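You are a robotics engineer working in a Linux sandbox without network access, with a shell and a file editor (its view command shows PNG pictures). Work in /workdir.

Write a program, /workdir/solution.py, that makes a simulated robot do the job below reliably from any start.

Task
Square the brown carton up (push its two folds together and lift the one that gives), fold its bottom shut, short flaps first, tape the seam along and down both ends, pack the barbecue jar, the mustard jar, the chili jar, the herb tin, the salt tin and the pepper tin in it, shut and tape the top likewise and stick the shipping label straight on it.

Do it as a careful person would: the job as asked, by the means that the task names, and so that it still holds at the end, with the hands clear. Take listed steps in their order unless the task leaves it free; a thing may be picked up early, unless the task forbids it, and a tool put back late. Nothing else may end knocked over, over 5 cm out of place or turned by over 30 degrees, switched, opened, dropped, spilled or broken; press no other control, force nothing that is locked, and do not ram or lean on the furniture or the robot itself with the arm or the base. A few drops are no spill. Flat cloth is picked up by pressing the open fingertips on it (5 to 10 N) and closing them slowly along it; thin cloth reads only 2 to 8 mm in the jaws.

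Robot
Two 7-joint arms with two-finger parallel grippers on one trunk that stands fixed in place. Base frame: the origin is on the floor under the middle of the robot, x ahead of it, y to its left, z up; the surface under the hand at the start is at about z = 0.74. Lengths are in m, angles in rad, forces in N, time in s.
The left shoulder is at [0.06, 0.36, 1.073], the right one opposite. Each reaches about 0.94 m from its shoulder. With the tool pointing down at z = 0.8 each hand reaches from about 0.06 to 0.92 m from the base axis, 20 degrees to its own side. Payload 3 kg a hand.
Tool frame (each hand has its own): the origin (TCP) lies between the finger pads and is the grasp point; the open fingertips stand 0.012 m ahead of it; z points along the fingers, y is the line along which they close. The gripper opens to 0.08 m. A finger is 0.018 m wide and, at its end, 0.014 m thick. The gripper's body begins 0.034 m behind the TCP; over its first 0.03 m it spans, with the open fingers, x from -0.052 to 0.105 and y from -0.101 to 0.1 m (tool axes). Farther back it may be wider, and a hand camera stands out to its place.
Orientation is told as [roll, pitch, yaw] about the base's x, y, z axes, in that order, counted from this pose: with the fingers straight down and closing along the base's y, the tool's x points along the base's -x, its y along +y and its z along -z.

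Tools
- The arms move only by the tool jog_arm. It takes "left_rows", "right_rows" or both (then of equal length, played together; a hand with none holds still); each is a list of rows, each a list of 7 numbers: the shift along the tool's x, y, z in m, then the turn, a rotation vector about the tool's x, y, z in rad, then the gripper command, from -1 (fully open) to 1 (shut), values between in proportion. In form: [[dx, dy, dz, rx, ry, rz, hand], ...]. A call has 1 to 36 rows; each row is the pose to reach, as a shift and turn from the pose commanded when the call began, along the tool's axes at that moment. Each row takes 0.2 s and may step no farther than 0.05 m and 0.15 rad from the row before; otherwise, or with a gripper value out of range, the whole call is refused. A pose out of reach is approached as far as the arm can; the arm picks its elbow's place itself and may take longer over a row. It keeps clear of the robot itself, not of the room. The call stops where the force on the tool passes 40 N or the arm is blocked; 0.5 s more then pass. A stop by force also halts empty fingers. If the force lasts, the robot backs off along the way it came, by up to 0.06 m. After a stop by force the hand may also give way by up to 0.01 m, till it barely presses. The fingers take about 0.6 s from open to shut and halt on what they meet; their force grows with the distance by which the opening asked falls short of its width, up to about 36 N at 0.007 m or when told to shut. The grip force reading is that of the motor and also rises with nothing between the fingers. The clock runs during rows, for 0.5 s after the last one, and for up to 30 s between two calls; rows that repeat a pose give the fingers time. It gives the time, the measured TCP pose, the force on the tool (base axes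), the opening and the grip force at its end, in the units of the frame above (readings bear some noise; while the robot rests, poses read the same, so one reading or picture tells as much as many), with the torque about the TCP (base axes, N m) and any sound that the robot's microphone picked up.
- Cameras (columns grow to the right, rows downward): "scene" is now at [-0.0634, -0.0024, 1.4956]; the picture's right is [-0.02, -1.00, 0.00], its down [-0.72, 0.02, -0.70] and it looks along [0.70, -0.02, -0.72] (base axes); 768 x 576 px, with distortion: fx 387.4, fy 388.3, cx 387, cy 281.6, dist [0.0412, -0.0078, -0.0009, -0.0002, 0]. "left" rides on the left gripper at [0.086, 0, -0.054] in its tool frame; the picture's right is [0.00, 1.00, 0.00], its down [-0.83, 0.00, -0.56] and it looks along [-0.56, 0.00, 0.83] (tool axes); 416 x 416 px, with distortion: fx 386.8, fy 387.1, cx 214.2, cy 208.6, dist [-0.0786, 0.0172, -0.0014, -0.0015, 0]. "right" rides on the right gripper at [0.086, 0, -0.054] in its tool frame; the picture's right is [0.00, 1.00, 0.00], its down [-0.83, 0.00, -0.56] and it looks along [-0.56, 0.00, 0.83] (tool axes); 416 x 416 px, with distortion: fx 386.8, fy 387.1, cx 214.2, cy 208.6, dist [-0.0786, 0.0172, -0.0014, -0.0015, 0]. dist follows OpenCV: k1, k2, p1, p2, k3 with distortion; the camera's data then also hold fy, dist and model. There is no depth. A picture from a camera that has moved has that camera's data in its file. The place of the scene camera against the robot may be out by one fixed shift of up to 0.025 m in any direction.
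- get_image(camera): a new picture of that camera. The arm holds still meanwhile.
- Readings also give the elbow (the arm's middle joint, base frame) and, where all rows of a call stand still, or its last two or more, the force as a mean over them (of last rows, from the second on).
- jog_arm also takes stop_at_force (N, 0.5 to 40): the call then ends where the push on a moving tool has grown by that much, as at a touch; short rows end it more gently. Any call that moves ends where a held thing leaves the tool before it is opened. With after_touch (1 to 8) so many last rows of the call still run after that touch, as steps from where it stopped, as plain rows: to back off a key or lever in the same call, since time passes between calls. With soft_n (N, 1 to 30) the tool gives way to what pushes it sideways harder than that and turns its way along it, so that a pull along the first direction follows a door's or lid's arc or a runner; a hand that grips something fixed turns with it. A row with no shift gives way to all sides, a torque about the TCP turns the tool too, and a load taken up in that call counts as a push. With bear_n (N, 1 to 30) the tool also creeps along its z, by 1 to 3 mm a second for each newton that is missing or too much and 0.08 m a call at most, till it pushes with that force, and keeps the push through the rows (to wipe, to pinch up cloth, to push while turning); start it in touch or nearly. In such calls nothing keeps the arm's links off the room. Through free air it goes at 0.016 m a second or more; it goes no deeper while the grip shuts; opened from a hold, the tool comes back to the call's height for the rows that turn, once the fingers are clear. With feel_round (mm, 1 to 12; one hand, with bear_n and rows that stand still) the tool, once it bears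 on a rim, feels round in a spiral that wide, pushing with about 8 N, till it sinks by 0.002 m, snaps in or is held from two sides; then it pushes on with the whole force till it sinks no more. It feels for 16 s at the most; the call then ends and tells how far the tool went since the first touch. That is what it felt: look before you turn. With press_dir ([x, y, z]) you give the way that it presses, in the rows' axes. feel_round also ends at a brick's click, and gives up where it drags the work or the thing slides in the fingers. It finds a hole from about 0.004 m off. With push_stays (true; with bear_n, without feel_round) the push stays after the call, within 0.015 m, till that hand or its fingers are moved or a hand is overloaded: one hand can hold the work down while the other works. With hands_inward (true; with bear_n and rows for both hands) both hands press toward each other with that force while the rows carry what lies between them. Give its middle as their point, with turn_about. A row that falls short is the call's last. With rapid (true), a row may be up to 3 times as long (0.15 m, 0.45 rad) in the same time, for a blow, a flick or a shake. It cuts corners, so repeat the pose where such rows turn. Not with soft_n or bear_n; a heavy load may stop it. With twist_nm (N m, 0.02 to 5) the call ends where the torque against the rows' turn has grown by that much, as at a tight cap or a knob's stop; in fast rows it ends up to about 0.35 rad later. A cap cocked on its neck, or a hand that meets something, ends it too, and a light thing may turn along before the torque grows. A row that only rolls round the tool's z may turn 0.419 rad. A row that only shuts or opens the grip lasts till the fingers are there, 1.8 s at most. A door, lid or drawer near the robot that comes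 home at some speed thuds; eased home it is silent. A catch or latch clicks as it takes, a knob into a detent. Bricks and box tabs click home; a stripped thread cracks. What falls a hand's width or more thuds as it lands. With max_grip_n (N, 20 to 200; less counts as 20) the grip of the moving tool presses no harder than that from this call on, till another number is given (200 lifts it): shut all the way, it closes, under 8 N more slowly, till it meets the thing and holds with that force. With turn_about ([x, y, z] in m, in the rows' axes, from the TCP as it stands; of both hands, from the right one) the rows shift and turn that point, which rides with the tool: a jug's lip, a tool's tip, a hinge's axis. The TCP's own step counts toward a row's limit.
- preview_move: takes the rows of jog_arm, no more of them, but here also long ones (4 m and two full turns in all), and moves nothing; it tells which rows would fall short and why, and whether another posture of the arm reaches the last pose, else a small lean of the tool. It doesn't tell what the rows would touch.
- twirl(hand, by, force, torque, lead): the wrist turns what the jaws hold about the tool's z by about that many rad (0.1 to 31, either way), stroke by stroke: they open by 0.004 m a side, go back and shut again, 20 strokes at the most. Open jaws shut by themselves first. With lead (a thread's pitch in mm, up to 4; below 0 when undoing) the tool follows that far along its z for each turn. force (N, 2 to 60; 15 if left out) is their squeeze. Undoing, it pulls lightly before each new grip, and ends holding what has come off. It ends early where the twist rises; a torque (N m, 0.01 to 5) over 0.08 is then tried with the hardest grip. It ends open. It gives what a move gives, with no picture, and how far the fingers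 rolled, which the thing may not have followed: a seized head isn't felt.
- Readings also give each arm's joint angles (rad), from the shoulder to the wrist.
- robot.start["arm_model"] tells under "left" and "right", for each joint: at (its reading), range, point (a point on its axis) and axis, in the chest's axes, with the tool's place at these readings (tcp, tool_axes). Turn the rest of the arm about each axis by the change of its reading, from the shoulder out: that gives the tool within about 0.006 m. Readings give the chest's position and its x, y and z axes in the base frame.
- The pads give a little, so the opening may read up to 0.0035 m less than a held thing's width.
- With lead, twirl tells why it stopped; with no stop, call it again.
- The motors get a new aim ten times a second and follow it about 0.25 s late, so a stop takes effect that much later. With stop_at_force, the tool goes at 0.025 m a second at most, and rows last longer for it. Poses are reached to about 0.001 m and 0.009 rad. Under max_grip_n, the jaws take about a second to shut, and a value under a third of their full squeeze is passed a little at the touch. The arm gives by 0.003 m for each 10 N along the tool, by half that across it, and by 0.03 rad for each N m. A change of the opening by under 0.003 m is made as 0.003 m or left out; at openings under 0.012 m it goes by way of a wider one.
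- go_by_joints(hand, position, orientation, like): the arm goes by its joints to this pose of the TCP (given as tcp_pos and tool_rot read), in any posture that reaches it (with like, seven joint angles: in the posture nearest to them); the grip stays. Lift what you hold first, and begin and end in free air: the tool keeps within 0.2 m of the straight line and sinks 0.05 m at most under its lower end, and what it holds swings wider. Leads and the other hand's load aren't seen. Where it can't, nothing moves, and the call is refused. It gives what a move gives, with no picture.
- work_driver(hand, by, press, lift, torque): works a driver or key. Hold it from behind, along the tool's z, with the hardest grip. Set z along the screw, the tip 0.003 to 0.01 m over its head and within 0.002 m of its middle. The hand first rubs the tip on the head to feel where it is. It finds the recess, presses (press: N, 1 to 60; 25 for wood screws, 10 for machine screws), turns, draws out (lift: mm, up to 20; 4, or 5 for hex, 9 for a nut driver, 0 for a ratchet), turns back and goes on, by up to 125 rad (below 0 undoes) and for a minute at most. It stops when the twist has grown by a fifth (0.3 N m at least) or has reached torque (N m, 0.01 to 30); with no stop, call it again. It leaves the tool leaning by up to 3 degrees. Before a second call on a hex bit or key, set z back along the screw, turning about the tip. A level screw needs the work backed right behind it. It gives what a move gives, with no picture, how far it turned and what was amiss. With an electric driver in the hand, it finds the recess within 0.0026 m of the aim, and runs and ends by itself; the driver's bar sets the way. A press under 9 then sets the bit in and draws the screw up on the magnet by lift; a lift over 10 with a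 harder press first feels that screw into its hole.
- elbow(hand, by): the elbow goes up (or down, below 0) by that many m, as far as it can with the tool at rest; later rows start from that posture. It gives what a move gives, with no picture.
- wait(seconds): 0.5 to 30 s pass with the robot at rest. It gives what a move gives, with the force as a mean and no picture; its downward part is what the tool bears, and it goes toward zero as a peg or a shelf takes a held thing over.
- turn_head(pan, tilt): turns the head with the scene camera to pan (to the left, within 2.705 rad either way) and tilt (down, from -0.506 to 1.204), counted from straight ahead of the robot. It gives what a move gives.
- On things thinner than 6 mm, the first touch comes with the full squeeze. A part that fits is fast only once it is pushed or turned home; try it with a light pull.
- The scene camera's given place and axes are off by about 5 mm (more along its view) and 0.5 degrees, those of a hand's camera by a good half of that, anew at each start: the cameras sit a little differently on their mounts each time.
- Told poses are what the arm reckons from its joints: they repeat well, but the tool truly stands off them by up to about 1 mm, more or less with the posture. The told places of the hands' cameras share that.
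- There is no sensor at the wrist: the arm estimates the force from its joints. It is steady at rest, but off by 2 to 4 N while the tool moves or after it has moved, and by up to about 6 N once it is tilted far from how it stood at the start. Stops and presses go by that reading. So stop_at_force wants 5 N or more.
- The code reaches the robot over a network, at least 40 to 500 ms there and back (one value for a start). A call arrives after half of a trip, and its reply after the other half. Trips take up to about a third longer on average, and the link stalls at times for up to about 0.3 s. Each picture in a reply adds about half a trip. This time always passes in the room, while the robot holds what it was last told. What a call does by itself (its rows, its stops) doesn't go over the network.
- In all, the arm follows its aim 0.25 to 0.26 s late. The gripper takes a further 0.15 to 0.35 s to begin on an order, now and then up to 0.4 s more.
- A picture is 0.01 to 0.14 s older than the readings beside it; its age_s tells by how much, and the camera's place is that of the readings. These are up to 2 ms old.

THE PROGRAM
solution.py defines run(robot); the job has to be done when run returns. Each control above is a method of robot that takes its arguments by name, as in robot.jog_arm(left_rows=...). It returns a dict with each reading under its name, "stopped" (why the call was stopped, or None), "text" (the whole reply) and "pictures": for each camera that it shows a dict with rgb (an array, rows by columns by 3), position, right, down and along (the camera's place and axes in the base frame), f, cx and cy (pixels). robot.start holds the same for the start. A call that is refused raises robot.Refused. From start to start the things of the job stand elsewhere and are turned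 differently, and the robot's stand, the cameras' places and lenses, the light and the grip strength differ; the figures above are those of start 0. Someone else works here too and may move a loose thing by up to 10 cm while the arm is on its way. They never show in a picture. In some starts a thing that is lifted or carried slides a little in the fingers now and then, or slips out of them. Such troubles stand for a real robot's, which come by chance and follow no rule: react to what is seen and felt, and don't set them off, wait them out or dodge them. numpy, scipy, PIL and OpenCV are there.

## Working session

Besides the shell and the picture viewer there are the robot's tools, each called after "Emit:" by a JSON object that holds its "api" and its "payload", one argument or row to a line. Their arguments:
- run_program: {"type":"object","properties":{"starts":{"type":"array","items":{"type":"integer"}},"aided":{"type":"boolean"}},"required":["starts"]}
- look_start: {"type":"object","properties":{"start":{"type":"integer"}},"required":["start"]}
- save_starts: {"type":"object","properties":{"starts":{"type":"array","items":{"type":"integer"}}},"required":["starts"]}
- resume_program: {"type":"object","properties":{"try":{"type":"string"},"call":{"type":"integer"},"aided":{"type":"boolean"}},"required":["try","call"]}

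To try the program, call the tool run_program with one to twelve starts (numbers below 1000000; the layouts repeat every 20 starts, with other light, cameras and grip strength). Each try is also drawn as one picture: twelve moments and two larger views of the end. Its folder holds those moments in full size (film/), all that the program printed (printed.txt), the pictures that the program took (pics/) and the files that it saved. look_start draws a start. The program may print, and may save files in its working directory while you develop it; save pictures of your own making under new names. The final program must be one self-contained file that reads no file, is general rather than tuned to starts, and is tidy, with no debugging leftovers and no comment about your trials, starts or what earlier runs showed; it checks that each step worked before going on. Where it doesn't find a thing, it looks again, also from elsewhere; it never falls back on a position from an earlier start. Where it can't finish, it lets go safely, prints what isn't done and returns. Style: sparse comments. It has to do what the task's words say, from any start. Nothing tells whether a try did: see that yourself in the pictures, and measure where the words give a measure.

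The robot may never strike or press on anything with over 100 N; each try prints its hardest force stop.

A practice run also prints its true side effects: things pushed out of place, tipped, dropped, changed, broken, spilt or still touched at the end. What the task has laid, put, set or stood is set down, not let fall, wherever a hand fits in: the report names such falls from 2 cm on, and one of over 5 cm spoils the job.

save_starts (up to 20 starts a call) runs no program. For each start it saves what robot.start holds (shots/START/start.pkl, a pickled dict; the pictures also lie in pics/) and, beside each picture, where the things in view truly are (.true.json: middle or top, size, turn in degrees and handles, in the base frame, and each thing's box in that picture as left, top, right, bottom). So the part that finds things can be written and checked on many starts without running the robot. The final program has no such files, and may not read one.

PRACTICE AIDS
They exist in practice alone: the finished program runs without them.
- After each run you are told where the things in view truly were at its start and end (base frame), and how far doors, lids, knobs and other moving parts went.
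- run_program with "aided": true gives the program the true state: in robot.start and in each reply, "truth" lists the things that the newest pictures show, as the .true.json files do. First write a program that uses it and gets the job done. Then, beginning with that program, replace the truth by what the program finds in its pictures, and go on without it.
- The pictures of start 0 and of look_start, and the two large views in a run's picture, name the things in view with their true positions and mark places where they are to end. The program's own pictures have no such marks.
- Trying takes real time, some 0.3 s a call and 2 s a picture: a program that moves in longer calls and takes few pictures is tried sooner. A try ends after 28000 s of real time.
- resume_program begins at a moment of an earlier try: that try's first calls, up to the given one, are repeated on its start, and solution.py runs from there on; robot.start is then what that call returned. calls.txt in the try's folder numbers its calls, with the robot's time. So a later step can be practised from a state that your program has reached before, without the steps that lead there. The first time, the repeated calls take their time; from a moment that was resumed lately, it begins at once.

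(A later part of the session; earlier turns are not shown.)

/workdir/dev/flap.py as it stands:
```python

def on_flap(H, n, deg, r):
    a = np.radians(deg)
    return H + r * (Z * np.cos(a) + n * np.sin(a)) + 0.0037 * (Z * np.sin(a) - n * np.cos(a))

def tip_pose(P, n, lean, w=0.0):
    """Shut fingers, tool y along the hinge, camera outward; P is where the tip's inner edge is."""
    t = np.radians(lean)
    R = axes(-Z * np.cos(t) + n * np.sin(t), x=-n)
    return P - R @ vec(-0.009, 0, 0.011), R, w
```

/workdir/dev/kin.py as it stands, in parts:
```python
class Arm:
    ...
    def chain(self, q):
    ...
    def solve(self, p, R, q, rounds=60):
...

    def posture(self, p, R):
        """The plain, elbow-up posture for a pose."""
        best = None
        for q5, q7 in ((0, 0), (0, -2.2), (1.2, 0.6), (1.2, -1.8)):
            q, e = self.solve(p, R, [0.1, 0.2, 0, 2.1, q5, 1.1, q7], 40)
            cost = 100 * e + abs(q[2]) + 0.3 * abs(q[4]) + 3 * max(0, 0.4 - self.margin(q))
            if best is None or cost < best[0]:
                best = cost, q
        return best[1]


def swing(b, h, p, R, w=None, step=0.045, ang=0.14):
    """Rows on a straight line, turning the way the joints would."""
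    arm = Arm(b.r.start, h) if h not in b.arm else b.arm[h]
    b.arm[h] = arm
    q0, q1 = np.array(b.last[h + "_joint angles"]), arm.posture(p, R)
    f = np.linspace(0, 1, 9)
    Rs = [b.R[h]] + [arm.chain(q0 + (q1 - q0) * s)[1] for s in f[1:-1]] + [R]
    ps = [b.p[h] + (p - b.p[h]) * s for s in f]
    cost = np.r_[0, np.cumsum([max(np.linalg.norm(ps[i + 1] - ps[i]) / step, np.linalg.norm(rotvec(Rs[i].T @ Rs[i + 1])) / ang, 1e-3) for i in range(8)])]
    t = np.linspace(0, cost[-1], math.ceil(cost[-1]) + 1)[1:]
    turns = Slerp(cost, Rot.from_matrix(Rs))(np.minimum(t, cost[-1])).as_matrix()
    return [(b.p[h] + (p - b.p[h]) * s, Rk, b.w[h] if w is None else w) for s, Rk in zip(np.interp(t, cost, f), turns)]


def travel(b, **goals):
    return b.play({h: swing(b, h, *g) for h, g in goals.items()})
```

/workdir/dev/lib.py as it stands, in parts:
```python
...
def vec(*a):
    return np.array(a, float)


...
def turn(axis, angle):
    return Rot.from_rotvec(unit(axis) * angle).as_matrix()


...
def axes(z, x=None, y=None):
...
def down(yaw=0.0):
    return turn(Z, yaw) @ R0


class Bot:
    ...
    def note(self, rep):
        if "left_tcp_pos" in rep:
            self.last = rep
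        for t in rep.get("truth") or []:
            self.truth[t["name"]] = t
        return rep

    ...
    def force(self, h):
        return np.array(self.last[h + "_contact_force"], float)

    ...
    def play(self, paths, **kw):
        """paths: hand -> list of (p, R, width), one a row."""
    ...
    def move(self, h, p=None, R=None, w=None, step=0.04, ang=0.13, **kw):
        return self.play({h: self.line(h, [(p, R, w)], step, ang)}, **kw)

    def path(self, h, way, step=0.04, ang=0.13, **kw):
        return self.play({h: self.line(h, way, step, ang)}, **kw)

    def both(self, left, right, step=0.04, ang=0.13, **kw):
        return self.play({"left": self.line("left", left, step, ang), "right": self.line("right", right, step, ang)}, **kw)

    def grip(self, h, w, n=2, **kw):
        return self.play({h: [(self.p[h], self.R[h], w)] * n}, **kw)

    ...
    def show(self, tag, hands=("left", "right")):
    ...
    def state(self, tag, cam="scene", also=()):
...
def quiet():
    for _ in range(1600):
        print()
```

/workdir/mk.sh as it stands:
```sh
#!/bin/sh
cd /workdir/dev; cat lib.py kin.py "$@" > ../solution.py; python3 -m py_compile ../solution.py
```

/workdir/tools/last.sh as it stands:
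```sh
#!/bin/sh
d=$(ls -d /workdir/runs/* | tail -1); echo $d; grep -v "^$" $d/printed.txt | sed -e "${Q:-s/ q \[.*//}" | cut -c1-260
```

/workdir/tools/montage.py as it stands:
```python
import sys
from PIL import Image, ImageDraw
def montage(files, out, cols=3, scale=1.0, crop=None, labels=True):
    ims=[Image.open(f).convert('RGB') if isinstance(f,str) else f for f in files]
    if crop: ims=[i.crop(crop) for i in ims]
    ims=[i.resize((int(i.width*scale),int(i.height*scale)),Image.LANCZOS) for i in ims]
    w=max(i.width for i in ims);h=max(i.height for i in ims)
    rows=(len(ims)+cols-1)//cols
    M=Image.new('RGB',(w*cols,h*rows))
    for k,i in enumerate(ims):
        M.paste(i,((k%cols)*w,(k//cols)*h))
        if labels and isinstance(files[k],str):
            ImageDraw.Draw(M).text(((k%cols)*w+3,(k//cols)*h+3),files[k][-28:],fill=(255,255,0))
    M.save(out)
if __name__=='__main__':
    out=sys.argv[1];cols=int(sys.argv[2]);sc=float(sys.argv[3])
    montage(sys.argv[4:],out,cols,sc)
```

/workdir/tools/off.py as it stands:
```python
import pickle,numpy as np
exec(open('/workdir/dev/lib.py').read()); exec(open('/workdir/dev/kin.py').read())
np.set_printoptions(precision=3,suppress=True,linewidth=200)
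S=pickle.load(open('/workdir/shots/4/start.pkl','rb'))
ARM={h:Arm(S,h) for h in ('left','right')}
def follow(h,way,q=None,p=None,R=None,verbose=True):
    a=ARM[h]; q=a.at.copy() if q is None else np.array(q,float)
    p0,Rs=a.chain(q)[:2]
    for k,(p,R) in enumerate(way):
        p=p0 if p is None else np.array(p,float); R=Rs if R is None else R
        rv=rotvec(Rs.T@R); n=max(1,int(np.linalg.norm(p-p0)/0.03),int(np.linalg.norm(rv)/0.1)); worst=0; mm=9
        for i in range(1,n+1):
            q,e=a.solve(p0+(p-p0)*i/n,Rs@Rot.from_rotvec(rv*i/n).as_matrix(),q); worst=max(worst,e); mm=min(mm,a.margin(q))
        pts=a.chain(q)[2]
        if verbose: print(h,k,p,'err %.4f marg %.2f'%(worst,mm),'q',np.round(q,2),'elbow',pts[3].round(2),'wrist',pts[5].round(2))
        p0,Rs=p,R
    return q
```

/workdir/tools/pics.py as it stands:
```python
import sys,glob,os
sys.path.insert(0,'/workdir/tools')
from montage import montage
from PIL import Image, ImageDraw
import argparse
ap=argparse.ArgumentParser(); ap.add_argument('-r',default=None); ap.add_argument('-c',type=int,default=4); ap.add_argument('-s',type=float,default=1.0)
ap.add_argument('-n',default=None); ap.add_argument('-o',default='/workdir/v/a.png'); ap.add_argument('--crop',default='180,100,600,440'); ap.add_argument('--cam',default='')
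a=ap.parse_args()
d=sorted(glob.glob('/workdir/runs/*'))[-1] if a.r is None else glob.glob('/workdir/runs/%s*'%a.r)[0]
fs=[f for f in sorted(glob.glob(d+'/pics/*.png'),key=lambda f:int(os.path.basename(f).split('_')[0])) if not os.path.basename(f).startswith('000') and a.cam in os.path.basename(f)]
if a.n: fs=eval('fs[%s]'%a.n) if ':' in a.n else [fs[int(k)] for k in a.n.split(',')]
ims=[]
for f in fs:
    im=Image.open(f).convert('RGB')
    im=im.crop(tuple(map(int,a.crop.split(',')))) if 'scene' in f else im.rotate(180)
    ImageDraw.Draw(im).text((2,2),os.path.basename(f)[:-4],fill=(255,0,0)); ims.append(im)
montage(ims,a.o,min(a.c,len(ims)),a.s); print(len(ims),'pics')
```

```bash
cd /workdir
cat >> dev/flap.py <<'E'

def pair_pose(C, n, half, deg, r, lean, inside=False):
    """n points from the left hand's flap to the right hand's."""
    out = []
    for s in (1, -1):
        P = on_flap(C - s * n * half, s * n, deg, r)
        if inside:
            a = np.radians(deg)
            P = P - 0.0037 * (Z * np.sin(a) - s * n * np.cos(a)) + s * n * 0.018
        p, R, w = tip_pose(P, s * n, lean)
        out.append((p + Z * 0 + (Z * np.sin(np.radians(deg)) - s * n * np.cos(np.radians(deg))) * 0.018 * max(0, np.sin(np.radians(deg + lean - 90))), R, w))
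    return out

def sweep(b, C, n, half, keys, inside=False, step=5, **kw):
    rows = []
    for k0, k1 in zip(keys, keys[1:]):
        m = max(1, math.ceil(max(abs(k1[0] - k0[0]) / step, abs(k1[1] - k0[1]) / 0.01, abs(k1[2] - k0[2]) / 6)))
        rows += [pair_pose(C, n, half, *(np.array(k0) + (np.array(k1) - k0) * f), inside) for f in np.arange(1, m + 1) / m]
    return b.play({"left": [r[0] for r in rows], "right": [r[1] for r in rows]}, **kw)

def enter(b, poses, up=0.06):
    l, r = poses
    travel(b, left=(l[0] + Z * up, l[1], l[2]), right=(r[0] + Z * up, r[1], r[2])); b.both([l], [r], step=0.02)

def rise(b, z):
    b.both([(np.r_[b.p["left"][:2], z],)], [(np.r_[b.p["right"][:2], z],)])
E
cat > dev/e11.py <<'E'

def run(robot):
    b = Bot(robot); b.w = {"left": 0.0, "right": 0.0}
    u = turn(Z, np.radians(-101)) @ X; C = vec(0.519, 0.012, 0.9225); v = np.cross(Z, u)
    rise(b, 1.08)
    G = C - v * 0.087 + Z * 0.07; R = down(np.radians(-101))
    travel(b, left=(vec(0.45, 0.33, 1.1), down()), right=(G + Z * 0.07, R, 0.03))
    b.move("right", G); b.grip("right", 0, 3); b.show("grip", ["right"])
    C2 = vec(0.55, 0.0, 0.9225)
    b.path("right", [(C + (C2 - C) * f + turn(Z, np.radians(101 * f)) @ (G - C), turn(Z, np.radians(101 * f)) @ R) for f in np.linspace(0, 1, 18)[1:]])
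    b.grip("right", 0.03, 3); b.move("right", b.p["right"] + Z * 0.07); b.state("yawed")
    CL = C2 + Z * 0.0035
    enter(b, pair_pose(CL, -Y, 0.085, 5, 0.07, 0, True)); b.show("in")
    sweep(b, CL, -Y, 0.085, [(5, 0.07, 0), (-65, 0.07, 0)], True); b.show("flared"); b.state("flared")
    rise(b, 1.08); b.state("free")
    enter(b, pair_pose(C2, -X, 0.12, 10, 0.072, 0)); b.show("short")
    sweep(b, C2, -X, 0.12, [(10, 0.072, 0), (55, 0.072, 0), (90, 0.06, 5)]); b.show("90"); b.state("90")
    sweep(b, C2, -X, 0.12, [(90, 0.06, 5), (40, 0.065, 0)]); b.state("free")
    sweep(b, C2, -X, 0.12, [(40, 0.065, 0), (90, 0.06, 5), (107, 0.06, 5)]); b.show("107"); b.state("107")
    sweep(b, C2, -X, 0.12, [(107, 0.06, 5), (50, 0.065, 0)]); b.state("free")
    sweep(b, C2, -X, 0.12, [(50, 0.065, 0), (90, 0.06, 5), (107, 0.06, 5)]); b.note(robot.wait(seconds=20)); b.show("107"); b.state("107")
    sweep(b, C2, -X, 0.12, [(107, 0.06, 5), (50, 0.065, 0)]); b.state("free")
    rise(b, 1.08)
    quiet()
E
./mk.sh flap.py e11.py; tail -1 runs/021_start4/calls.txt
```

```text
81 165.3 s get_image
```

Emit:
{"api": "resume_program", "payload": {
  "try": "021_start4",
  "call": 81,
  "aided": true
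}}

```text
start 4: the program crashed; ended at 198 s after 17 calls; force stops 0; side effects: none; picture: runs/022_start4/film.png
truly, at the start (base frame, m): brown carton middle [0.585, 0.035, 0.742], turned -90.0 degrees; barbecue jar middle [0.671, 0.405, 0.777], turned -100.0 degrees; brown carton inside top [0.54, 0.035, 0.828], turned -90.0 degrees; mustard jar middle [0.768, 0.135, 0.777], turned 111.0 degrees; chili jar middle [0.772, -0.035, 0.777], turned 102.0 degrees; herb tin middle [0.582, 0.281, 0.769], turned 166.0 degrees; salt tin middle [0.483, 0.392, 0.769], turned 5.0 degrees; pepper tin middle [0.716, 0.299, 0.769], turned 125.0 degrees; shipping label middle [0.66, -0.51, 0.815], turned -90.0 degrees; brown carton back wall middle [0.585, -0.135, 0.752], turned to 178.0 degrees (shut 90.0, open 0.0); brown carton back bottom flap middle [0.491, -0.135, 0.752], turned to 0.0 degrees (shut 90.0, open 0.0); brown carton back top flap middle [0.679, -0.135, 0.752], turned to 0.0 degrees (shut 90.0, open 0.0); brown carton right bottom flap middle [0.495, -0.17, 0.745], turned to -0.0 degrees (shut 90.0, open 0.0); red tape gun middle [0.584, -0.361, 0.769], turned 10.0 degrees; brown carton left wall middle [0.585, 0.07, 0.749], turned to 2.0 degrees (shut 90.0, open 0.0); brown carton front bottom flap middle [0.491, 0.035, 0.742], turned to 0.0 degrees (shut 90.0, open 0.0)
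truly, at the end (base frame, m): brown carton middle [0.547, -0.092, 0.876], turned 0.0 degrees; barbecue jar middle [0.671, 0.405, 0.777], turned -100.0 degrees; mustard jar middle [0.768, 0.135, 0.777], turned 111.0 degrees; herb tin middle [0.583, 0.307, 0.769], turned 167.0 degrees; salt tin middle [0.483, 0.392, 0.769], turned 5.0 degrees; pepper tin middle [0.716, 0.299, 0.769], turned 125.0 degrees; shipping label middle [0.66, -0.51, 0.815], turned -90.0 degrees; brown carton left bottom flap middle [0.454, -0.006, 0.96], turned to 31.0 degrees (shut 90.0, open 0.0); brown carton right bottom flap middle [0.655, -0.005, 0.961], turned to 28.7 degrees (shut 90.0, open 0.0); brown carton back bottom flap middle [0.56, 0.104, 0.964], turned to -31.7 degrees (shut 90.0, open 0.0); brown carton front bottom flap middle [0.547, -0.115, 0.964], turned to -31.4 degrees (shut 90.0, open 0.0); brown carton right wall middle [0.675, -0.006, 0.876], turned to 86.1 degrees (shut 90.0, open 0.0); brown carton left wall middle [0.432, -0.005, 0.876], turned to 86.1 degrees (shut 90.0, open 0.0); brown carton back wall middle [0.56, 0.081, 0.876], turned to 93.9 degrees (shut 90.0, open 0.0); brown carton right top flap middle [0.676, -0.006, 0.787], turned to -0.5 degrees (shut 90.0, open 0.0); brown carton left top flap middle [0.432, -0.005, 0.787], turned to 0.0 degrees (shut 90.0, open 0.0)
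truly, parts that move: brown carton back wall turns from 90 (shut) to 0 (open) degrees: 178 at the start, 90.9 to 178 on the way, 93.9 at the end; brown carton back bottom flap turns from 90 (shut) to 0 (open) degrees: 0 at the start, -66.8 to 0 on the way, -31.7 at the end; brown carton back top flap turns from 90 (shut) to 0 (open) degrees: 0 at the start, 0 to 0.1 on the way, 0.1 at the end; brown carton right bottom flap turns from 90 (shut) to 0 (open) degrees: -0 at the start, -0 to 51.7 on the way, 28.7 at the end; brown carton left wall turns from 90 (shut) to 0 (open) degrees: 2 at the start, 2 to 89.1 on the way, 86.1 at the end; brown carton front bottom flap turns from 90 (shut) to 0 (open) degrees: 0 at the start, -66.3 to 0.4 on the way, -31.4 at the end; brown carton left bottom flap turns from 90 (shut) to 0 (open) degrees: 1.3 at the start, 1.3 to 58.5 on the way, 31 at the end; brown carton right wall turns from 90 (shut) to 0 (open) degrees: 89.1 at the start, 85.6 to 89.1 on the way, 86.1 at the end
.01 F [ 0.  -0.4  0.3] T [-0.08, -0.08, 0.25] w 0.0 gf 26.1 q [ 2.4 -0.5 -1.8  2.  -0.6  1.1 -0.6]
   r [ 0.55  -0.07   1.006] e [ 0  0 -1] r0.00 F [0.2 0.4 0.8] T [-0.35, -0.07, 0.07] w 0.0 gf 25.0 q [-1.5 -0.3  2.   2.1  0.4  1.  -1.3]
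   > stops so far: 3, the hardest at 45 N
== flared t=191.2 stopped: None
   l [0.55  0.138 0.968] e [ 0 -1  1] r0.01 F [-0.6 -4.3  3.5] T [-0.01, -0.07, 0.04] w 0.0 gf 26.4 q [ 2.2 -0.5 -1.7  2.2 -0.7  1.  -0.7]
   r [ 0.55  -0.138  0.968] e [0 2 2] r0.00 F [0.2 3.9 4.7] T [-0.27, -0.05, 0.08] w 0.0 gf 25.7 q [-1.5 -0.3  1.9  2.2  0.3  0.9 -1.4]
   > stops so far: 3, the hardest at 45 N
## flared t=191.2 backW=94.3; bbf=-66.8; brown carton [0.547, -0.088, 0.876] y0.0 t90; btf=0.1; fbf=-66.3; ftf=0.8; lbf=31; leftW=85.7; rbf=28.7
## free t=193.3 backW=93.9; bbf=-31.7; brown carton [0.547, -0.092, 0.876] y0.0 t90; fbf=-31.4; ftf=1.2; lbf=31; leftW=86.1; rbf=28.7; rightW=86.1
== short t=198.3 stopped: out of reach
   l [0.646 0.029 1.038] e [0 0 0] r0.00 F [ 0.8  1.1 -2. ] T [-0.13, -0.06, -0.06] w 0.0 gf 26.4 q [ 2.7 -1.1 -1.6  1.6 -1.3  1.5 -1.7]
   r [ 0.455 -0.029  1.042] e [0 0 0] r0.00 F [-0.8  1.   1.4] T [-0.24, -0.14, -0.02] w 0.0 gf 25.4 q [-1.4  0.1  2.1  2.2 -0.1  1.   0.4]
   > right hand out of reach, approached as far as the arm can: row 3 (row 3: the arm would meet the other arm; short by 0.015 m and 0.105 rad)
   > stops so far: 3, the hardest at 45 N
Traceback (most recent call last):
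  File "solution.py", line 301, in run
    sweep(b, C2, -X, 0.12, [(10, 0.072, 0), (55, 0.072, 0), (90, 0.06, 5)]); b.show("90"); b.state("90")
    ~~~~~^^^^^^^^^^^^^^^^^^^^^^^^^^^^^^^^^^^^^^^^^^^^^^^^^^^^^^^^^^^^^^^^^^
  File "solution.py", line 277, in sweep
    return b.play({"left": [r[0] for r in rows], "right": [r[1] for r in rows]}, **kw)
           ~~~~~~^^^^^^^^^^^^^^^^^^^^^^^^^^^^^^^^^^^^^^^^^^^^^^^^^^^^^^^^^^^^^^^^^^^^^
  File "solution.py", line 98, in play
    rep = self.note(self.r.jog_arm(**rows, **kw))
                    ~~~~~~~~~~~~~~^^^^^^^^^^^^^^
Refused: row 1 steps farther than a row can; nothing moved
```

```bash
cd /workdir && sed -i 's/| cut -c1-260/| grep -v "stops so far" | cut -c1-260/' tools/last.sh; tools/last.sh | cut -c1-250; python3 tools/pics.py -c 4 -s 0.8 --crop 160,60,580,380 -n=-8:
```

```text
/workdir/runs/022_start4
== grip t=175.1 stopped: None
   r [0.434 0.029 0.992] e [0 0 0] r0.00 F [0.1 0.2 0.5] T [-0.01, 0.21, 0.0] w 0.0033 gf 34.4
## yawed t=181.7 backW=94.4; bbf=-0.1; brown carton [0.547, -0.088, 0.876] y0.0 t90; fbf=-0; ftf=0.7; lbf=31; leftW=85.6; rbf=28.7; rightW=85.6
== in t=187.8 stopped: None
   l [0.55  0.07  1.007] e [0 0 0] r0.01 F [ 0.  -0.4  0.3] T [-0.08, -0.08, 0.25] w 0.0 gf 26.1
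   r [ 0.55  -0.07   1.006] e [ 0  0 -1] r0.00 F [0.2 0.4 0.8] T [-0.35, -0.07, 0.07] w 0.0 gf 25.0
== flared t=191.2 stopped: None
   l [0.55  0.138 0.968] e [ 0 -1  1] r0.01 F [-0.6 -4.3  3.5] T [-0.01, -0.07, 0.04] w 0.0 gf 26.4
   r [ 0.55  -0.138  0.968] e [0 2 2] r0.00 F [0.2 3.9 4.7] T [-0.27, -0.05, 0.08] w 0.0 gf 25.7
## flared t=191.2 backW=94.3; bbf=-66.8; brown carton [0.547, -0.088, 0.876] y0.0 t90; btf=0.1; fbf=-66.3; ftf=0.8; lbf=31; leftW=85.7; rbf=28.7
## free t=193.3 backW=93.9; bbf=-31.7; brown carton [0.547, -0.092, 0.876] y0.0 t90; fbf=-31.4; ftf=1.2; lbf=31; leftW=86.1; rbf=28.7; rightW=86.1
== short t=198.3 stopped: out of reach
   l [0.646 0.029 1.038] e [0 0 0] r0.00 F [ 0.8  1.1 -2. ] T [-0.13, -0.06, -0.06] w 0.0 gf 26.4
   r [ 0.455 -0.029  1.042] e [0 0 0] r0.00 F [-0.8  1.   1.4] T [-0.24, -0.14, -0.02] w 0.0 gf 25.4
   > right hand out of reach, approached as far as the arm can: row 3 (row 3: the arm would meet the other arm; short by 0.015 m and 0.105 rad)
Traceback (most recent call last):
  File "solution.py", line 301, in run
    sweep(b, C2, -X, 0.12, [(10, 0.072, 0), (55, 0.072, 0), (90, 0.06, 5)]); b.show("90"); b.state("90")
    ~~~~~^^^^^^^^^^^^^^^^^^^^^^^^^^^^^^^^^^^^^^^^^^^^^^^^^^^^^^^^^^^^^^^^^^
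  File "solution.py", line 277, in sweep
    return b.play({"left": [r[0] for r in rows], "right": [r[1] for r in rows]}, **kw)
           ~~~~~~^^^^^^^^^^^^^^^^^^^^^^^^^^^^^^^^^^^^^^^^^^^^^^^^^^^^^^^^^^^^^^^^^^^^^
  File "solution.py", line 98, in play
    rep = self.note(self.r.jog_arm(**rows, **kw))
                    ~~~~~~~~~~~~~~^^^^^^^^^^^^^^
Refused: row 1 steps farther than a row can; nothing moved
4 pics
```

View /workdir/v/a.png

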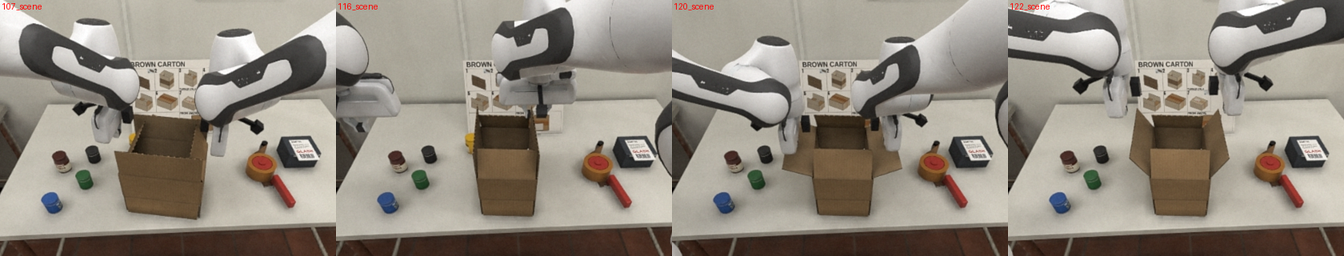

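```bash
cd /workdir && python3 - <<'E'
s=open('/workdir/dev/kin.py').read()
s=s.replace('''    def posture(self, p, R):''','''    def plain(self, q):
        """The same tool pose with the elbow brought upright."""
        p, R = self.chain(q)[:2]
        for _ in range(8):
            q = self.solve(p, R, q + vec(0.4, 0, -0.4, 0, 0, 0, 0) * q[2], 15)[0]
        return q

    def posture(self, p, R):''')
s=s.replace('q0, q1 = np.array(b.last[h + "_joint angles"]), arm.posture(p, R)','q0, q1 = arm.plain(np.array(b.last[h + "_joint angles"])), arm.posture(p, R)')
open('/workdir/dev/kin.py','w').write(s)
E
cat > /tmp/t.py <<'E'
exec(open('/workdir/tools/off.py').read())
for h,q in (('left',[2.2,-0.5,-1.7,2.2,-0.7,1.,-0.7]),('right',[-1.5,-0.3,1.9,2.2,0.3,0.9,-1.4]),('left',[ 2.7,-1.1,-1.6,1.6,-1.3,1.5,-1.7])):
    a=ARM[h]; q=np.array(q); print(a.plain(q), a.posture(*a.chain(q)[:2]), a.chain(q)[2][3], a.chain(a.plain(q))[2][3])
E
python3 /tmp/t.py
cat > dev/e11.py <<'E'

def run(robot):
    b = Bot(robot)
    C = vec(0.52, 0.007, 0.9225); C2 = vec(0.55, 0.0, 0.9225)
    def hold(C, deg, w):
        u = turn(Z, np.radians(deg)) @ X
        return [(C - s * u * 0.122 + Z * 0.068, axes(-Z, y=u if s < 0 else -u), w) for s in (1, -1)]
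    l, r = hold(C, -102, 0.03)
    print(l[1][:, 0], r[1][:, 0])
    enter(b, (l, r)); b.show("at")
    b.both([(None, None, 0)] * 3, [(None, None, 0)] * 3); b.show("grip")
    P = [hold(C + (C2 - C) * f, -102 - 43 * f, 0) for f in np.linspace(0, 1, 10)[1:]]
    b.play({"left": [p[0] for p in P], "right": [p[1] for p in P]}); b.show("yawed"); b.state("yawed")
    b.both([(None, None, 0.03)] * 3, [(None, None, 0.03)] * 3); rise(b, 1.07); b.state("free")
    d = turn(Z, np.radians(35)) @ X; side = np.cross(Z, d)
    CL = C2 + Z * 0.0035
    enter(b, pair_pose(CL, -side, 0.085, 5, 0.07, 0, True)); b.show("in")
    sweep(b, CL, -side, 0.085, [(5, 0.07, 0), (-70, 0.07, 0)], True); b.show("flared"); b.state("flared")
    rise(b, 1.07); b.state("free")
    enter(b, pair_pose(C2, -d, 0.12, -12, 0.072, 10)); b.show("short")
    sweep(b, C2, -d, 0.12, [(-12, 0.072, 10), (55, 0.072, 10), (90, 0.06, 15)]); b.show("90"); b.state("90")
    sweep(b, C2, -d, 0.12, [(90, 0.06, 15), (40, 0.065, 15)]); b.state("free")
    sweep(b, C2, -d, 0.12, [(40, 0.065, 15), (90, 0.06, 15), (107, 0.06, 15)]); b.show("107"); b.state("107")
    sweep(b, C2, -d, 0.12, [(107, 0.06, 15), (50, 0.065, 15)]); b.state("free")
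    sweep(b, C2, -d, 0.12, [(50, 0.065, 15), (90, 0.06, 15), (107, 0.06, 15)]); b.note(robot.wait(seconds=20)); b.show("107"); b.state("107")
    sweep(b, C2, -d, 0.12, [(107, 0.06, 15), (50, 0.065, 15)]); b.state("free")
    rise(b, 1.07)
    quiet()
E
./mk.sh flap.py e11.py
```

```text
[ 0.494  0.078 -0.068  2.242 -0.099  0.82  -1.116] [ 0.386  0.078  0.041  2.242 -0.11   0.821 -1.108] [0.221 0.442 1.345] [0.157 0.314 1.382]
[ 0.394  0.101  0.039  2.208 -0.069  0.87  -1.136] [ 0.394  0.101  0.039  2.208 -0.069  0.87  -1.136] [ 0.129 -0.236  1.367] [ 0.164 -0.313  1.379]
[ 2.706 -1.248 -1.48   1.595 -1.446  1.624 -1.68 ] [ 0.521  0.375  0.04   1.687 -0.199  0.951 -2.191] [0.351 0.406 1.214] [0.364 0.411 1.18 ]
```

Emit:
{"api": "resume_program", "payload": {
  "try": "020_start4",
  "call": 66,
  "aided": true
}}

```text
start 4: the program ran to its end; ended at 199 s after 30 calls; force stops 1, the hardest at 40 N; side effects: none; picture: runs/023_start4/film.png
truly, at the start (base frame, m): brown carton middle [0.585, 0.035, 0.742], turned -90.0 degrees; barbecue jar middle [0.671, 0.405, 0.777], turned -100.0 degrees; brown carton inside top [0.54, 0.035, 0.828], turned -90.0 degrees; mustard jar middle [0.768, 0.135, 0.777], turned 111.0 degrees; chili jar middle [0.772, -0.035, 0.777], turned 102.0 degrees; herb tin middle [0.582, 0.281, 0.769], turned 166.0 degrees; salt tin middle [0.483, 0.392, 0.769], turned 5.0 degrees; pepper tin middle [0.716, 0.299, 0.769], turned 125.0 degrees; shipping label middle [0.66, -0.51, 0.815], turned -90.0 degrees; brown carton back wall middle [0.585, -0.135, 0.752], turned to 178.0 degrees (shut 90.0, open 0.0); brown carton back bottom flap middle [0.491, -0.135, 0.752], turned to 0.0 degrees (shut 90.0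, open 0.0); brown carton back top flap middle [0.679, -0.135, 0.752], turned to 0.0 degrees (shut 90.0, open 0.0); brown carton right bottom flap middle [0.495, -0.17, 0.745], turned to -0.0 degrees (shut 90.0, open 0.0); red tape gun middle [0.584, -0.361, 0.769], turned 10.0 degrees; brown carton left wall middle [0.585, 0.07, 0.749], turned to 2.0 degrees (shut 90.0, open 0.0); brown carton front bottom flap middle [0.491, 0.035, 0.742], turned to 0.0 degrees (shut 90.0, open 0.0)
truly, at the end (base frame, m): brown carton middle [0.501, 0.071, 0.876], turned -145.0 degrees; barbecue jar middle [0.671, 0.405, 0.777], turned -100.0 degrees; brown carton inside top [0.551, 0.0, 0.921], turned -145.0 degrees; mustard jar middle [0.768, 0.135, 0.777], turned 111.0 degrees; herb tin middle [0.583, 0.307, 0.769], turned 167.0 degrees; salt tin middle [0.483, 0.392, 0.769], turned 5.0 degrees; pepper tin middle [0.716, 0.299, 0.769], turned 125.0 degrees; shipping label middle [0.66, -0.51, 0.815], turned -90.0 degrees; brown carton right bottom flap middle [0.482, -0.05, 0.944], turned to 62.0 degrees (shut 90.0, open 0.0); brown carton left bottom flap middle [0.618, 0.048, 0.944], turned to 61.4 degrees (shut 90.0, open 0.0); brown carton back bottom flap middle [0.612, -0.092, 0.963], turned to -33.5 degrees (shut 90.0, open 0.0); brown carton front bottom flap middle [0.487, 0.091, 0.963], turned to -33.9 degrees (shut 90.0, open 0.0); brown carton right wall middle [0.45, -0.072, 0.876], turned to 88.6 degrees (shut 90.0, open 0.0); brown carton left wall middle [0.649, 0.07, 0.876], turned to 88.6 degrees (shut 90.0, open 0.0); brown carton back wall middle [0.598, -0.073, 0.876], turned to 91.4 degrees (shut 90.0, open 0.0); brown carton right top flap middle [0.45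, -0.072, 0.787], turned to -0.5 degrees (shut 90.0, open 0.0)
truly, parts that move: brown carton back wall turns from 90 (shut) to 0 (open) degrees: 178 at the start, 89.8 to 178 on the way, 91.4 at the end; brown carton back bottom flap turns from 90 (shut) to 0 (open) degrees: 0 at the start, -70 to 0 on the way, -33.5 at the end; brown carton back top flap turns from 90 (shut) to 0 (open) degrees: 0 at the start, 0 to 0.4 on the way, 0.4 at the end; brown carton right bottom flap turns from 90 (shut) to 0 (open) degrees: -0 at the start, -0.4 to 103.7 on the way, 62 at the end; brown carton left wall turns from 90 (shut) to 0 (open) degrees: 2 at the start, 2 to 90.2 on the way, 88.6 at the end; brown carton front bottom flap turns from 90 (shut) to 0 (open) degrees: 0 at the start, -70.6 to 0.4 on the way, -33.9 at the end; brown carton left bottom flap turns from 90 (shut) to 0 (open) degrees: 1.3 at the start, -0.8 to 102.8 on the way, 61.4 at the end; brown carton right wall turns from 90 (shut) to 0 (open) degrees: 89.1 at the start, 88.6 to 90.2 on the way, 88.6 at the end
n [0.501, 0.07, 0.876] y-145.0 t90; fbf=-33.9; lbf=102.7; leftW=89.3; ltf=0; rbf=102.7; rightW=89.3
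## free t=170.5 backW=90.9; bbf=-33.5; brown carton [0.501, 0.071, 0.876] y-145.0 t90; fbf=-33.9; lbf=52.5; leftW=89.1; rbf=52.6; rightW=89.1; rtf=-0.5
== 107 t=194.4 stopped: None
   l [0.607 0.039 0.928] e [ 0 -1  2] r0.01 F [ 0.2 -0.6  5.1] T [0.16, -0.25, 0.12] w 0.0 gf 25.7 q [-0.5  1.   1.3  1.7 -0.8  1.2 -1.6]
   r [ 0.491 -0.041  0.928] e [-1  0  2] r0.01 F [ 0.4 -1.9  5. ] T [-0.05, 0.29, -0.03] w 0.0 gf 26.3 q [ 0.5  0.1  0.2  2.4 -0.1  0.3  0.1]
   > stops so far: 4, the hardest at 45 N
## 107 t=194.4 backW=91; bbf=-33.5; brown carton [0.501, 0.071, 0.876] y-145.0 t90; fbf=-33.9; lbf=102.8; leftW=89; rbf=103.7; rightW=89; rtf=-0.5
## free t=197.6 backW=91.4; bbf=-33.5; brown carton [0.501, 0.071, 0.876] y-145.0 t90; fbf=-33.9; lbf=61.4; leftW=88.6; rbf=62; rightW=88.6; rtf=-0.5
```

```bash
cd /workdir && tools/last.sh | cut -c1-250; python3 tools/pics.py -c 4 -s 0.8 --crop 160,60,580,380 -n=-8:
```

```text
/workdir/runs/023_start4
[-0.9781476   0.20791169  0.        ] [ 0.9781476  -0.20791169  0.        ]
== at t=133.7 stopped: None
   l [0.545 0.127 0.99 ] e [0 1 0] r0.00 F [ 0.8 -0.1  0.9] T [-0.11, 0.1, 0.03] w 0.03 gf 0.1
   r [ 0.496 -0.112  0.99 ] e [ 1  0 -1] r0.00 F [-0.4 -1.  -0.1] T [-0.08, -0.13, -0.09] w 0.03 gf 0.1
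== grip t=135.3 stopped: None
   l [0.545 0.127 0.99 ] e [0 0 0] r0.01 F [ 0.  -2.2  0.4] T [-0.24, 0.12, -0.08] w 0.003 gf 33.8
   r [ 0.495 -0.112  0.989] e [ 1  0 -1] r0.00 F [-0.2  1.8 -0.4] T [-0.1, 0.0, -0.08] w 0.0033 gf 33.4
== yawed t=137.7 stopped: None
   l [0.65  0.071 0.99 ] e [0 1 0] r0.01 F [-2.   0.4 -0.3] T [-0.27, -0.11, -0.27] w 0.003 gf 34.1
   r [ 0.451 -0.07   0.99 ] e [ 1  0 -1] r0.01 F [0.6 1.5 0.1] T [-0.42, -0.22, 0.0] w 0.0033 gf 33.6
## yawed t=137.7 backW=90.1; brown carton [0.501, 0.071, 0.877] y-145.0 t90; fbf=0.4; inside [0.55, 0.0, 0.921] y-145.0 tNone; lbf=-0.4; leftW=89.9; rbf=-0.1; rightW=89.9; rtf=-0.5
## free t=140.5 backW=90.1; bbf=-0.1; brown carton [0.501, 0.071, 0.876] y-145.0 t90; fbf=0.4; inside [0.551, 0.0, 0.921] y-145.0 tNone; lbf=-0.2; leftW=89.9; rbf=-0; rightW=89.9
== in t=145.5 stopped: out of reach
   l [0.518 0.058 1.011] e [0 0 0] r0.00 F [-0.4 -0.9 -0.3] T [0.07, -0.1, -0.04] w 0.0 gf 25.9
   r [ 0.59  -0.057  1.006] e [0 0 0] r0.00 F [ 0.9 -2.4  0.2] T [-0.02, -0.09, -0.1] w 0.0 gf 26.1
   > left hand out of reach, approached as far as the arm can: row 7 (row 7: the arm would meet the other arm; short by 0.009 m and 0.0 rad)
== flared t=149.2 stopped: None
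   l [0.469 0.116 0.963] e [0 0 2] r0.01 F [-0.1 -1.7  4.2] T [-0.12, -0.03, 0.04] w 0.0 gf 25.5
   r [ 0.631 -0.115  0.964] e [0 1 3] r0.00 F [-3.2  2.1  4.2] T [-0.27, -0.21, 0.09] w 0.0 gf 26.6
## flared t=149.2 backW=90.3; bbf=-70; brown carton [0.501, 0.071, 0.876] y-145.0 t90; btf=0.4; fbf=-70.6; ftf=0.5; inside [0.551, 0.0, 0.921] y-145.0 tNone; lbf=-0.2; rbf=-0
## free t=150.7 backW=90.5; bbf=-33.6; brown carton [0.501, 0.071, 0.876] y-145.0 t90; fbf=-33.9; inside [0.551, 0.0, 0.921] y-145.0 tNone; lbf=-0.2; leftW=89.5; rbf=-0; rightW=89.5
== short t=156.3 stopped: None
   l [0.673 0.084 1.001] e [ 0 -1  0] r0.01 F [-0.4  0.3  0.8] T [-0.08, -0.12, 0.19] w 0.0 gf 25.6
   r [ 0.427 -0.086  1.002] e [-1  0  1] r0.01 F [0.3 1.1 1. ] T [-0.41, 0.02, 0.0] w 0.0 gf 26.2
== 90 t=161.1 stopped: None
   l [0.607 0.038 0.942] e [-1 -3  3] r0.01 F [-4.2 -3.1  5.4] T [0.0, -0.25, 0.06] w 0.0 gf 25.6
   r [ 0.492 -0.04   0.944] e [0 1 5] r0.00 F [ 0.7 -0.1  5.2] T [-0.17, -0.16, -0.09] w 0.0 gf 26.5
## 90 t=161.1 backW=90.3; bbf=-33.6; brown carton [0.501, 0.07, 0.876] y-145.0 t90; fbf=-33.9; lbf=86.6; leftW=89.7; ltf=0; rbf=84.6; rightW=89.7
## free t=163.8 backW=90.6; bbf=-33.5; brown carton [0.501, 0.07, 0.876] y-145.0 t90; fbf=-33.9; lbf=43.2; leftW=89.4; rbf=42.2; rightW=89.4; rtf=-0.5
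== 107 t=167.4 stopped: None
   l [0.608 0.039 0.929] e [ 0 -1  3] r0.01 F [-1.2  1.5  5.9] T [-0.17, -0.47, 0.11] w 0.0 gf 25.9
   r [ 0.491 -0.041  0.929] e [-1  0  3] r0.01 F [-0.7  1.3  6.1] T [-0.44, 0.13, -0.01] w 0.0 gf 26.1
## 107 t=167.4 backW=90.7; bbf=-33.5; brown carton [0.501, 0.07, 0.876] y-145.0 t90; fbf=-33.9; lbf=102.7; leftW=89.3; ltf=0; rbf=102.7; rightW=89.3
## free t=170.5 backW=90.9; bbf=-33.5; brown carton [0.501, 0.071, 0.876] y-145.0 t90; fbf=-33.9; lbf=52.5; leftW=89.1; rbf=52.6; rightW=89.1; rtf=-0.5
== 107 t=194.4 stopped: None
   l [0.607 0.039 0.928] e [ 0 -1  2] r0.01 F [ 0.2 -0.6  5.1] T [0.16, -0.25, 0.12] w 0.0 gf 25.7
   r [ 0.491 -0.041  0.928] e [-1  0  2] r0.01 F [ 0.4 -1.9  5. ] T [-0.05, 0.29, -0.03] w 0.0 gf 26.3
## 107 t=194.4 backW=91; bbf=-33.5; brown carton [0.501, 0.071, 0.876] y-145.0 t90; fbf=-33.9; lbf=102.8; leftW=89; rbf=103.7; rightW=89; rtf=-0.5
## free t=197.6 backW=91.4; bbf=-33.5; brown carton [0.501, 0.071, 0.876] y-145.0 t90; fbf=-33.9; lbf=61.4; leftW=88.6; rbf=62; rightW=88.6; rtf=-0.5
8 pics
```

```bash
cd /workdir
cat > dev/e12.py <<'E'

def run(robot):
    b = Bot(robot); b.w = {"left": 0.0, "right": 0.0}
    CL = vec(0.5495, -0.001, 0.926)
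    d = turn(Z, np.radians(35)) @ X; side = np.cross(Z, d)
    enter(b, pair_pose(CL, -side, 0.085, -45, 0.065, 25), 0.09); b.show("long")
    k = (-45, 0.065, 25)
    for deg in (0, 10, 20, 30, 45, 60, 75, 90):
        k2 = (deg, 0.065, 25 if deg < 40 else 35)
        sweep(b, CL, -side, 0.085, [k, k2]); k = k2; b.show("at %d" % deg); b.state("at")
        if b.last["stopped"] or np.linalg.norm(b.force("left")) > 30: break
    quiet()
E
./mk.sh flap.py e12.py; tail -1 runs/023_start4/calls.txt
```

```text
96 198.9 s jog_arm
```

Emit:
{"api": "resume_program", "payload": {
  "try": "023_start4",
  "call": 96,
  "aided": true
}}

```text
start 4: the program ran to its end; ended at 205 s after 4 calls; force stops 3, the hardest at 52 N; side effects: mo carton front bottom is still touched; picture: runs/024_start4/film.png
truly, at the start (base frame, m): brown carton middle [0.585, 0.035, 0.742], turned -90.0 degrees; barbecue jar middle [0.671, 0.405, 0.777], turned -100.0 degrees; brown carton inside top [0.54, 0.035, 0.828], turned -90.0 degrees; mustard jar middle [0.768, 0.135, 0.777], turned 111.0 degrees; chili jar middle [0.772, -0.035, 0.777], turned 102.0 degrees; herb tin middle [0.582, 0.281, 0.769], turned 166.0 degrees; salt tin middle [0.483, 0.392, 0.769], turned 5.0 degrees; pepper tin middle [0.716, 0.299, 0.769], turned 125.0 degrees; shipping label middle [0.66, -0.51, 0.815], turned -90.0 degrees; brown carton back wall middle [0.585, -0.135, 0.752], turned to 178.0 degrees (shut 90.0, open 0.0); brown carton back bottom flap middle [0.491, -0.135, 0.752], turned to 0.0 degrees (shut 90.0, open 0.0); brown carton back top flap middle [0.679, -0.135, 0.752], turned to 0.0 degrees (shut 90.0, open 0.0); brown carton right bottom flap middle [0.495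, -0.17, 0.745], turned to -0.0 degrees (shut 90.0, open 0.0); red tape gun middle [0.584, -0.361, 0.769], turned 10.0 degrees; brown carton left wall middle [0.585, 0.07, 0.749], turned to 2.0 degrees (shut 90.0, open 0.0); brown carton front bottom flap middle [0.491, 0.035, 0.742], turned to 0.0 degrees (shut 90.0, open 0.0)
truly, at the end (base frame, m): brown carton middle [0.509, 0.06, 0.876], turned -144.0 degrees; barbecue jar middle [0.671, 0.405, 0.777], turned -100.0 degrees; brown carton inside top [0.56, -0.01, 0.921], turned -144.0 degrees; mustard jar middle [0.768, 0.135, 0.777], turned 111.0 degrees; herb tin middle [0.583, 0.307, 0.769], turned 167.0 degrees; salt tin middle [0.483, 0.392, 0.769], turned 5.0 degrees; pepper tin middle [0.716, 0.299, 0.769], turned 125.0 degrees; shipping label middle [0.66, -0.51, 0.815], turned -90.0 degrees; brown carton back bottom flap middle [0.62, -0.101, 0.964], turned to -31.4 degrees (shut 90.0, open 0.0); brown carton front bottom flap middle [0.49, 0.086, 0.957], turned to -46.2 degrees (shut 90.0, open 0.0); brown carton back wall middle [0.607, -0.083, 0.877], turned to 91.7 degrees (shut 90.0, open 0.0); brown carton right bottom flap middle [0.49, -0.061, 0.944], turned to 61.8 degrees (shut 90.0, open 0.0); brown carton left bottom flap middle [0.625, 0.039, 0.944], turned to 61.3 degrees (shut 90.0, open 0.0); brown carton front top flap middle [0.508, 0.061, 0.783], turned to -1.6 degrees (shut 90.0, open 0.0); brown carton right wall middle [0.459, -0.083, 0.877], turned to 88.3 degrees (shut 90.0, open 0.0); brown carton back top flap middle [0.607, -0.083, 0.783], turned to 0.5 degrees (shut 90.0, open 0.0)
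truly, parts that move: brown carton back wall turns from 90 (shut) to 0 (open) degrees: 178 at the start, 89.8 to 178 on the way, 91.7 at the end; brown carton back bottom flap turns from 90 (shut) to 0 (open) degrees: 0 at the start, -70 to 0 on the way, -31.4 at the end; brown carton back top flap turns from 90 (shut) to 0 (open) degrees: 0 at the start, 0 to 0.5 on the way, 0.5 at the end; brown carton right bottom flap turns from 90 (shut) to 0 (open) degrees: -0 at the start, -0.4 to 103.7 on the way, 61.8 at the end; brown carton left wall turns from 90 (shut) to 0 (open) degrees: 2 at the start, 2 to 90.2 on the way, 88.2 at the end; brown carton front bottom flap turns from 90 (shut) to 0 (open) degrees: 0 at the start, -70.6 to 0.4 on the way, -46.2 at the end; brown carton left bottom flap turns from 90 (shut) to 0 (open) degrees: 1.3 at the start, -0.8 to 102.8 on the way, 61.3 at the end; brown carton right wall turns from 90 (shut) to 0 (open) degrees: 89.1 at the start, 88.2 to 90.2 on the way, 88.3 at the end
r the stop); the commanded pose is now the measured one
== at 0 t=204.5 stopped: stopped in row 3 (right hand): the force on the tool passed its limit at 52 N (the readings are from after the stop); the commanded pose is now the measured one
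   l [0.467 0.119 0.996] e [0 0 0] r0.00 F [0.3 1.5 3.8] T [-0.4, 0.12, 0.09] w 0.0 gf 0.1 q [-1.6  0.5  2.   2.7 -0.6  0.4 -0.1]
   r [ 0.642 -0.131  1.004] e [0 0 0] r0.00 F [ 2.3  2.  -2.7] T [-0.37, 0.13, 0.01] w 0.0057 gf 3.3 q [ 0.3  0.4 -0.   1.8  0.5  1.2 -2.1]
   > stops so far: 6, the hardest at 52 N
   > stopped in row 3 (right hand): the force on the tool passed its limit at 52 N (the readings are from after the stop); the commanded pose is now the measured one
## at t=204.5 backW=91.7; bbf=-31.4; brown carton [0.509, 0.06, 0.876] y-144.0 t90; fbf=-46.2; ftf=-1.6; inside [0.56, -0.01, 0.921] y-144.0 tNone; lbf=61.3; rbf=61.8; rightW=88.3
```

```bash
cd /workdir && tools/last.sh | cut -c1-250; python3 tools/pics.py -c 4 -s 1.2 --crop 220,130,520,350 -n=-8:
```

```text
/workdir/runs/024_start4
== long t=203.5 stopped: stopped in row 5 (left hand): the force on the tool passed its limit at 40 N (the readings are from after the stop); the commanded pose is now the measured one
   l [0.465 0.118 1.006] e [0 0 0] r0.00 F [-1.3  0.1  0.7] T [-0.21, -0.14, 0.17] w 0.0099 gf 0.0
   r [ 0.634 -0.121  1.006] e [0 0 0] r0.00 F [-1.  -1.2 -0.3] T [-0.13, -0.06, -0.23] w 0.0 gf 26.5
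   > stopped in row 5 (left hand): the force on the tool passed its limit at 40 N (the readings are from after the stop); the commanded pose is now the measured one
== at 0 t=204.5 stopped: stopped in row 3 (right hand): the force on the tool passed its limit at 52 N (the readings are from after the stop); the commanded pose is now the measured one
   l [0.467 0.119 0.996] e [0 0 0] r0.00 F [0.3 1.5 3.8] T [-0.4, 0.12, 0.09] w 0.0 gf 0.1
   r [ 0.642 -0.131  1.004] e [0 0 0] r0.00 F [ 2.3  2.  -2.7] T [-0.37, 0.13, 0.01] w 0.0057 gf 3.3
   > stopped in row 3 (right hand): the force on the tool passed its limit at 52 N (the readings are from after the stop); the commanded pose is now the measured one
## at t=204.5 backW=91.7; bbf=-31.4; brown carton [0.509, 0.06, 0.876] y-144.0 t90; fbf=-46.2; ftf=-1.6; inside [0.56, -0.01, 0.921] y-144.0 tNone; lbf=61.3; rbf=61.8; rightW=88.3
1 pics
```

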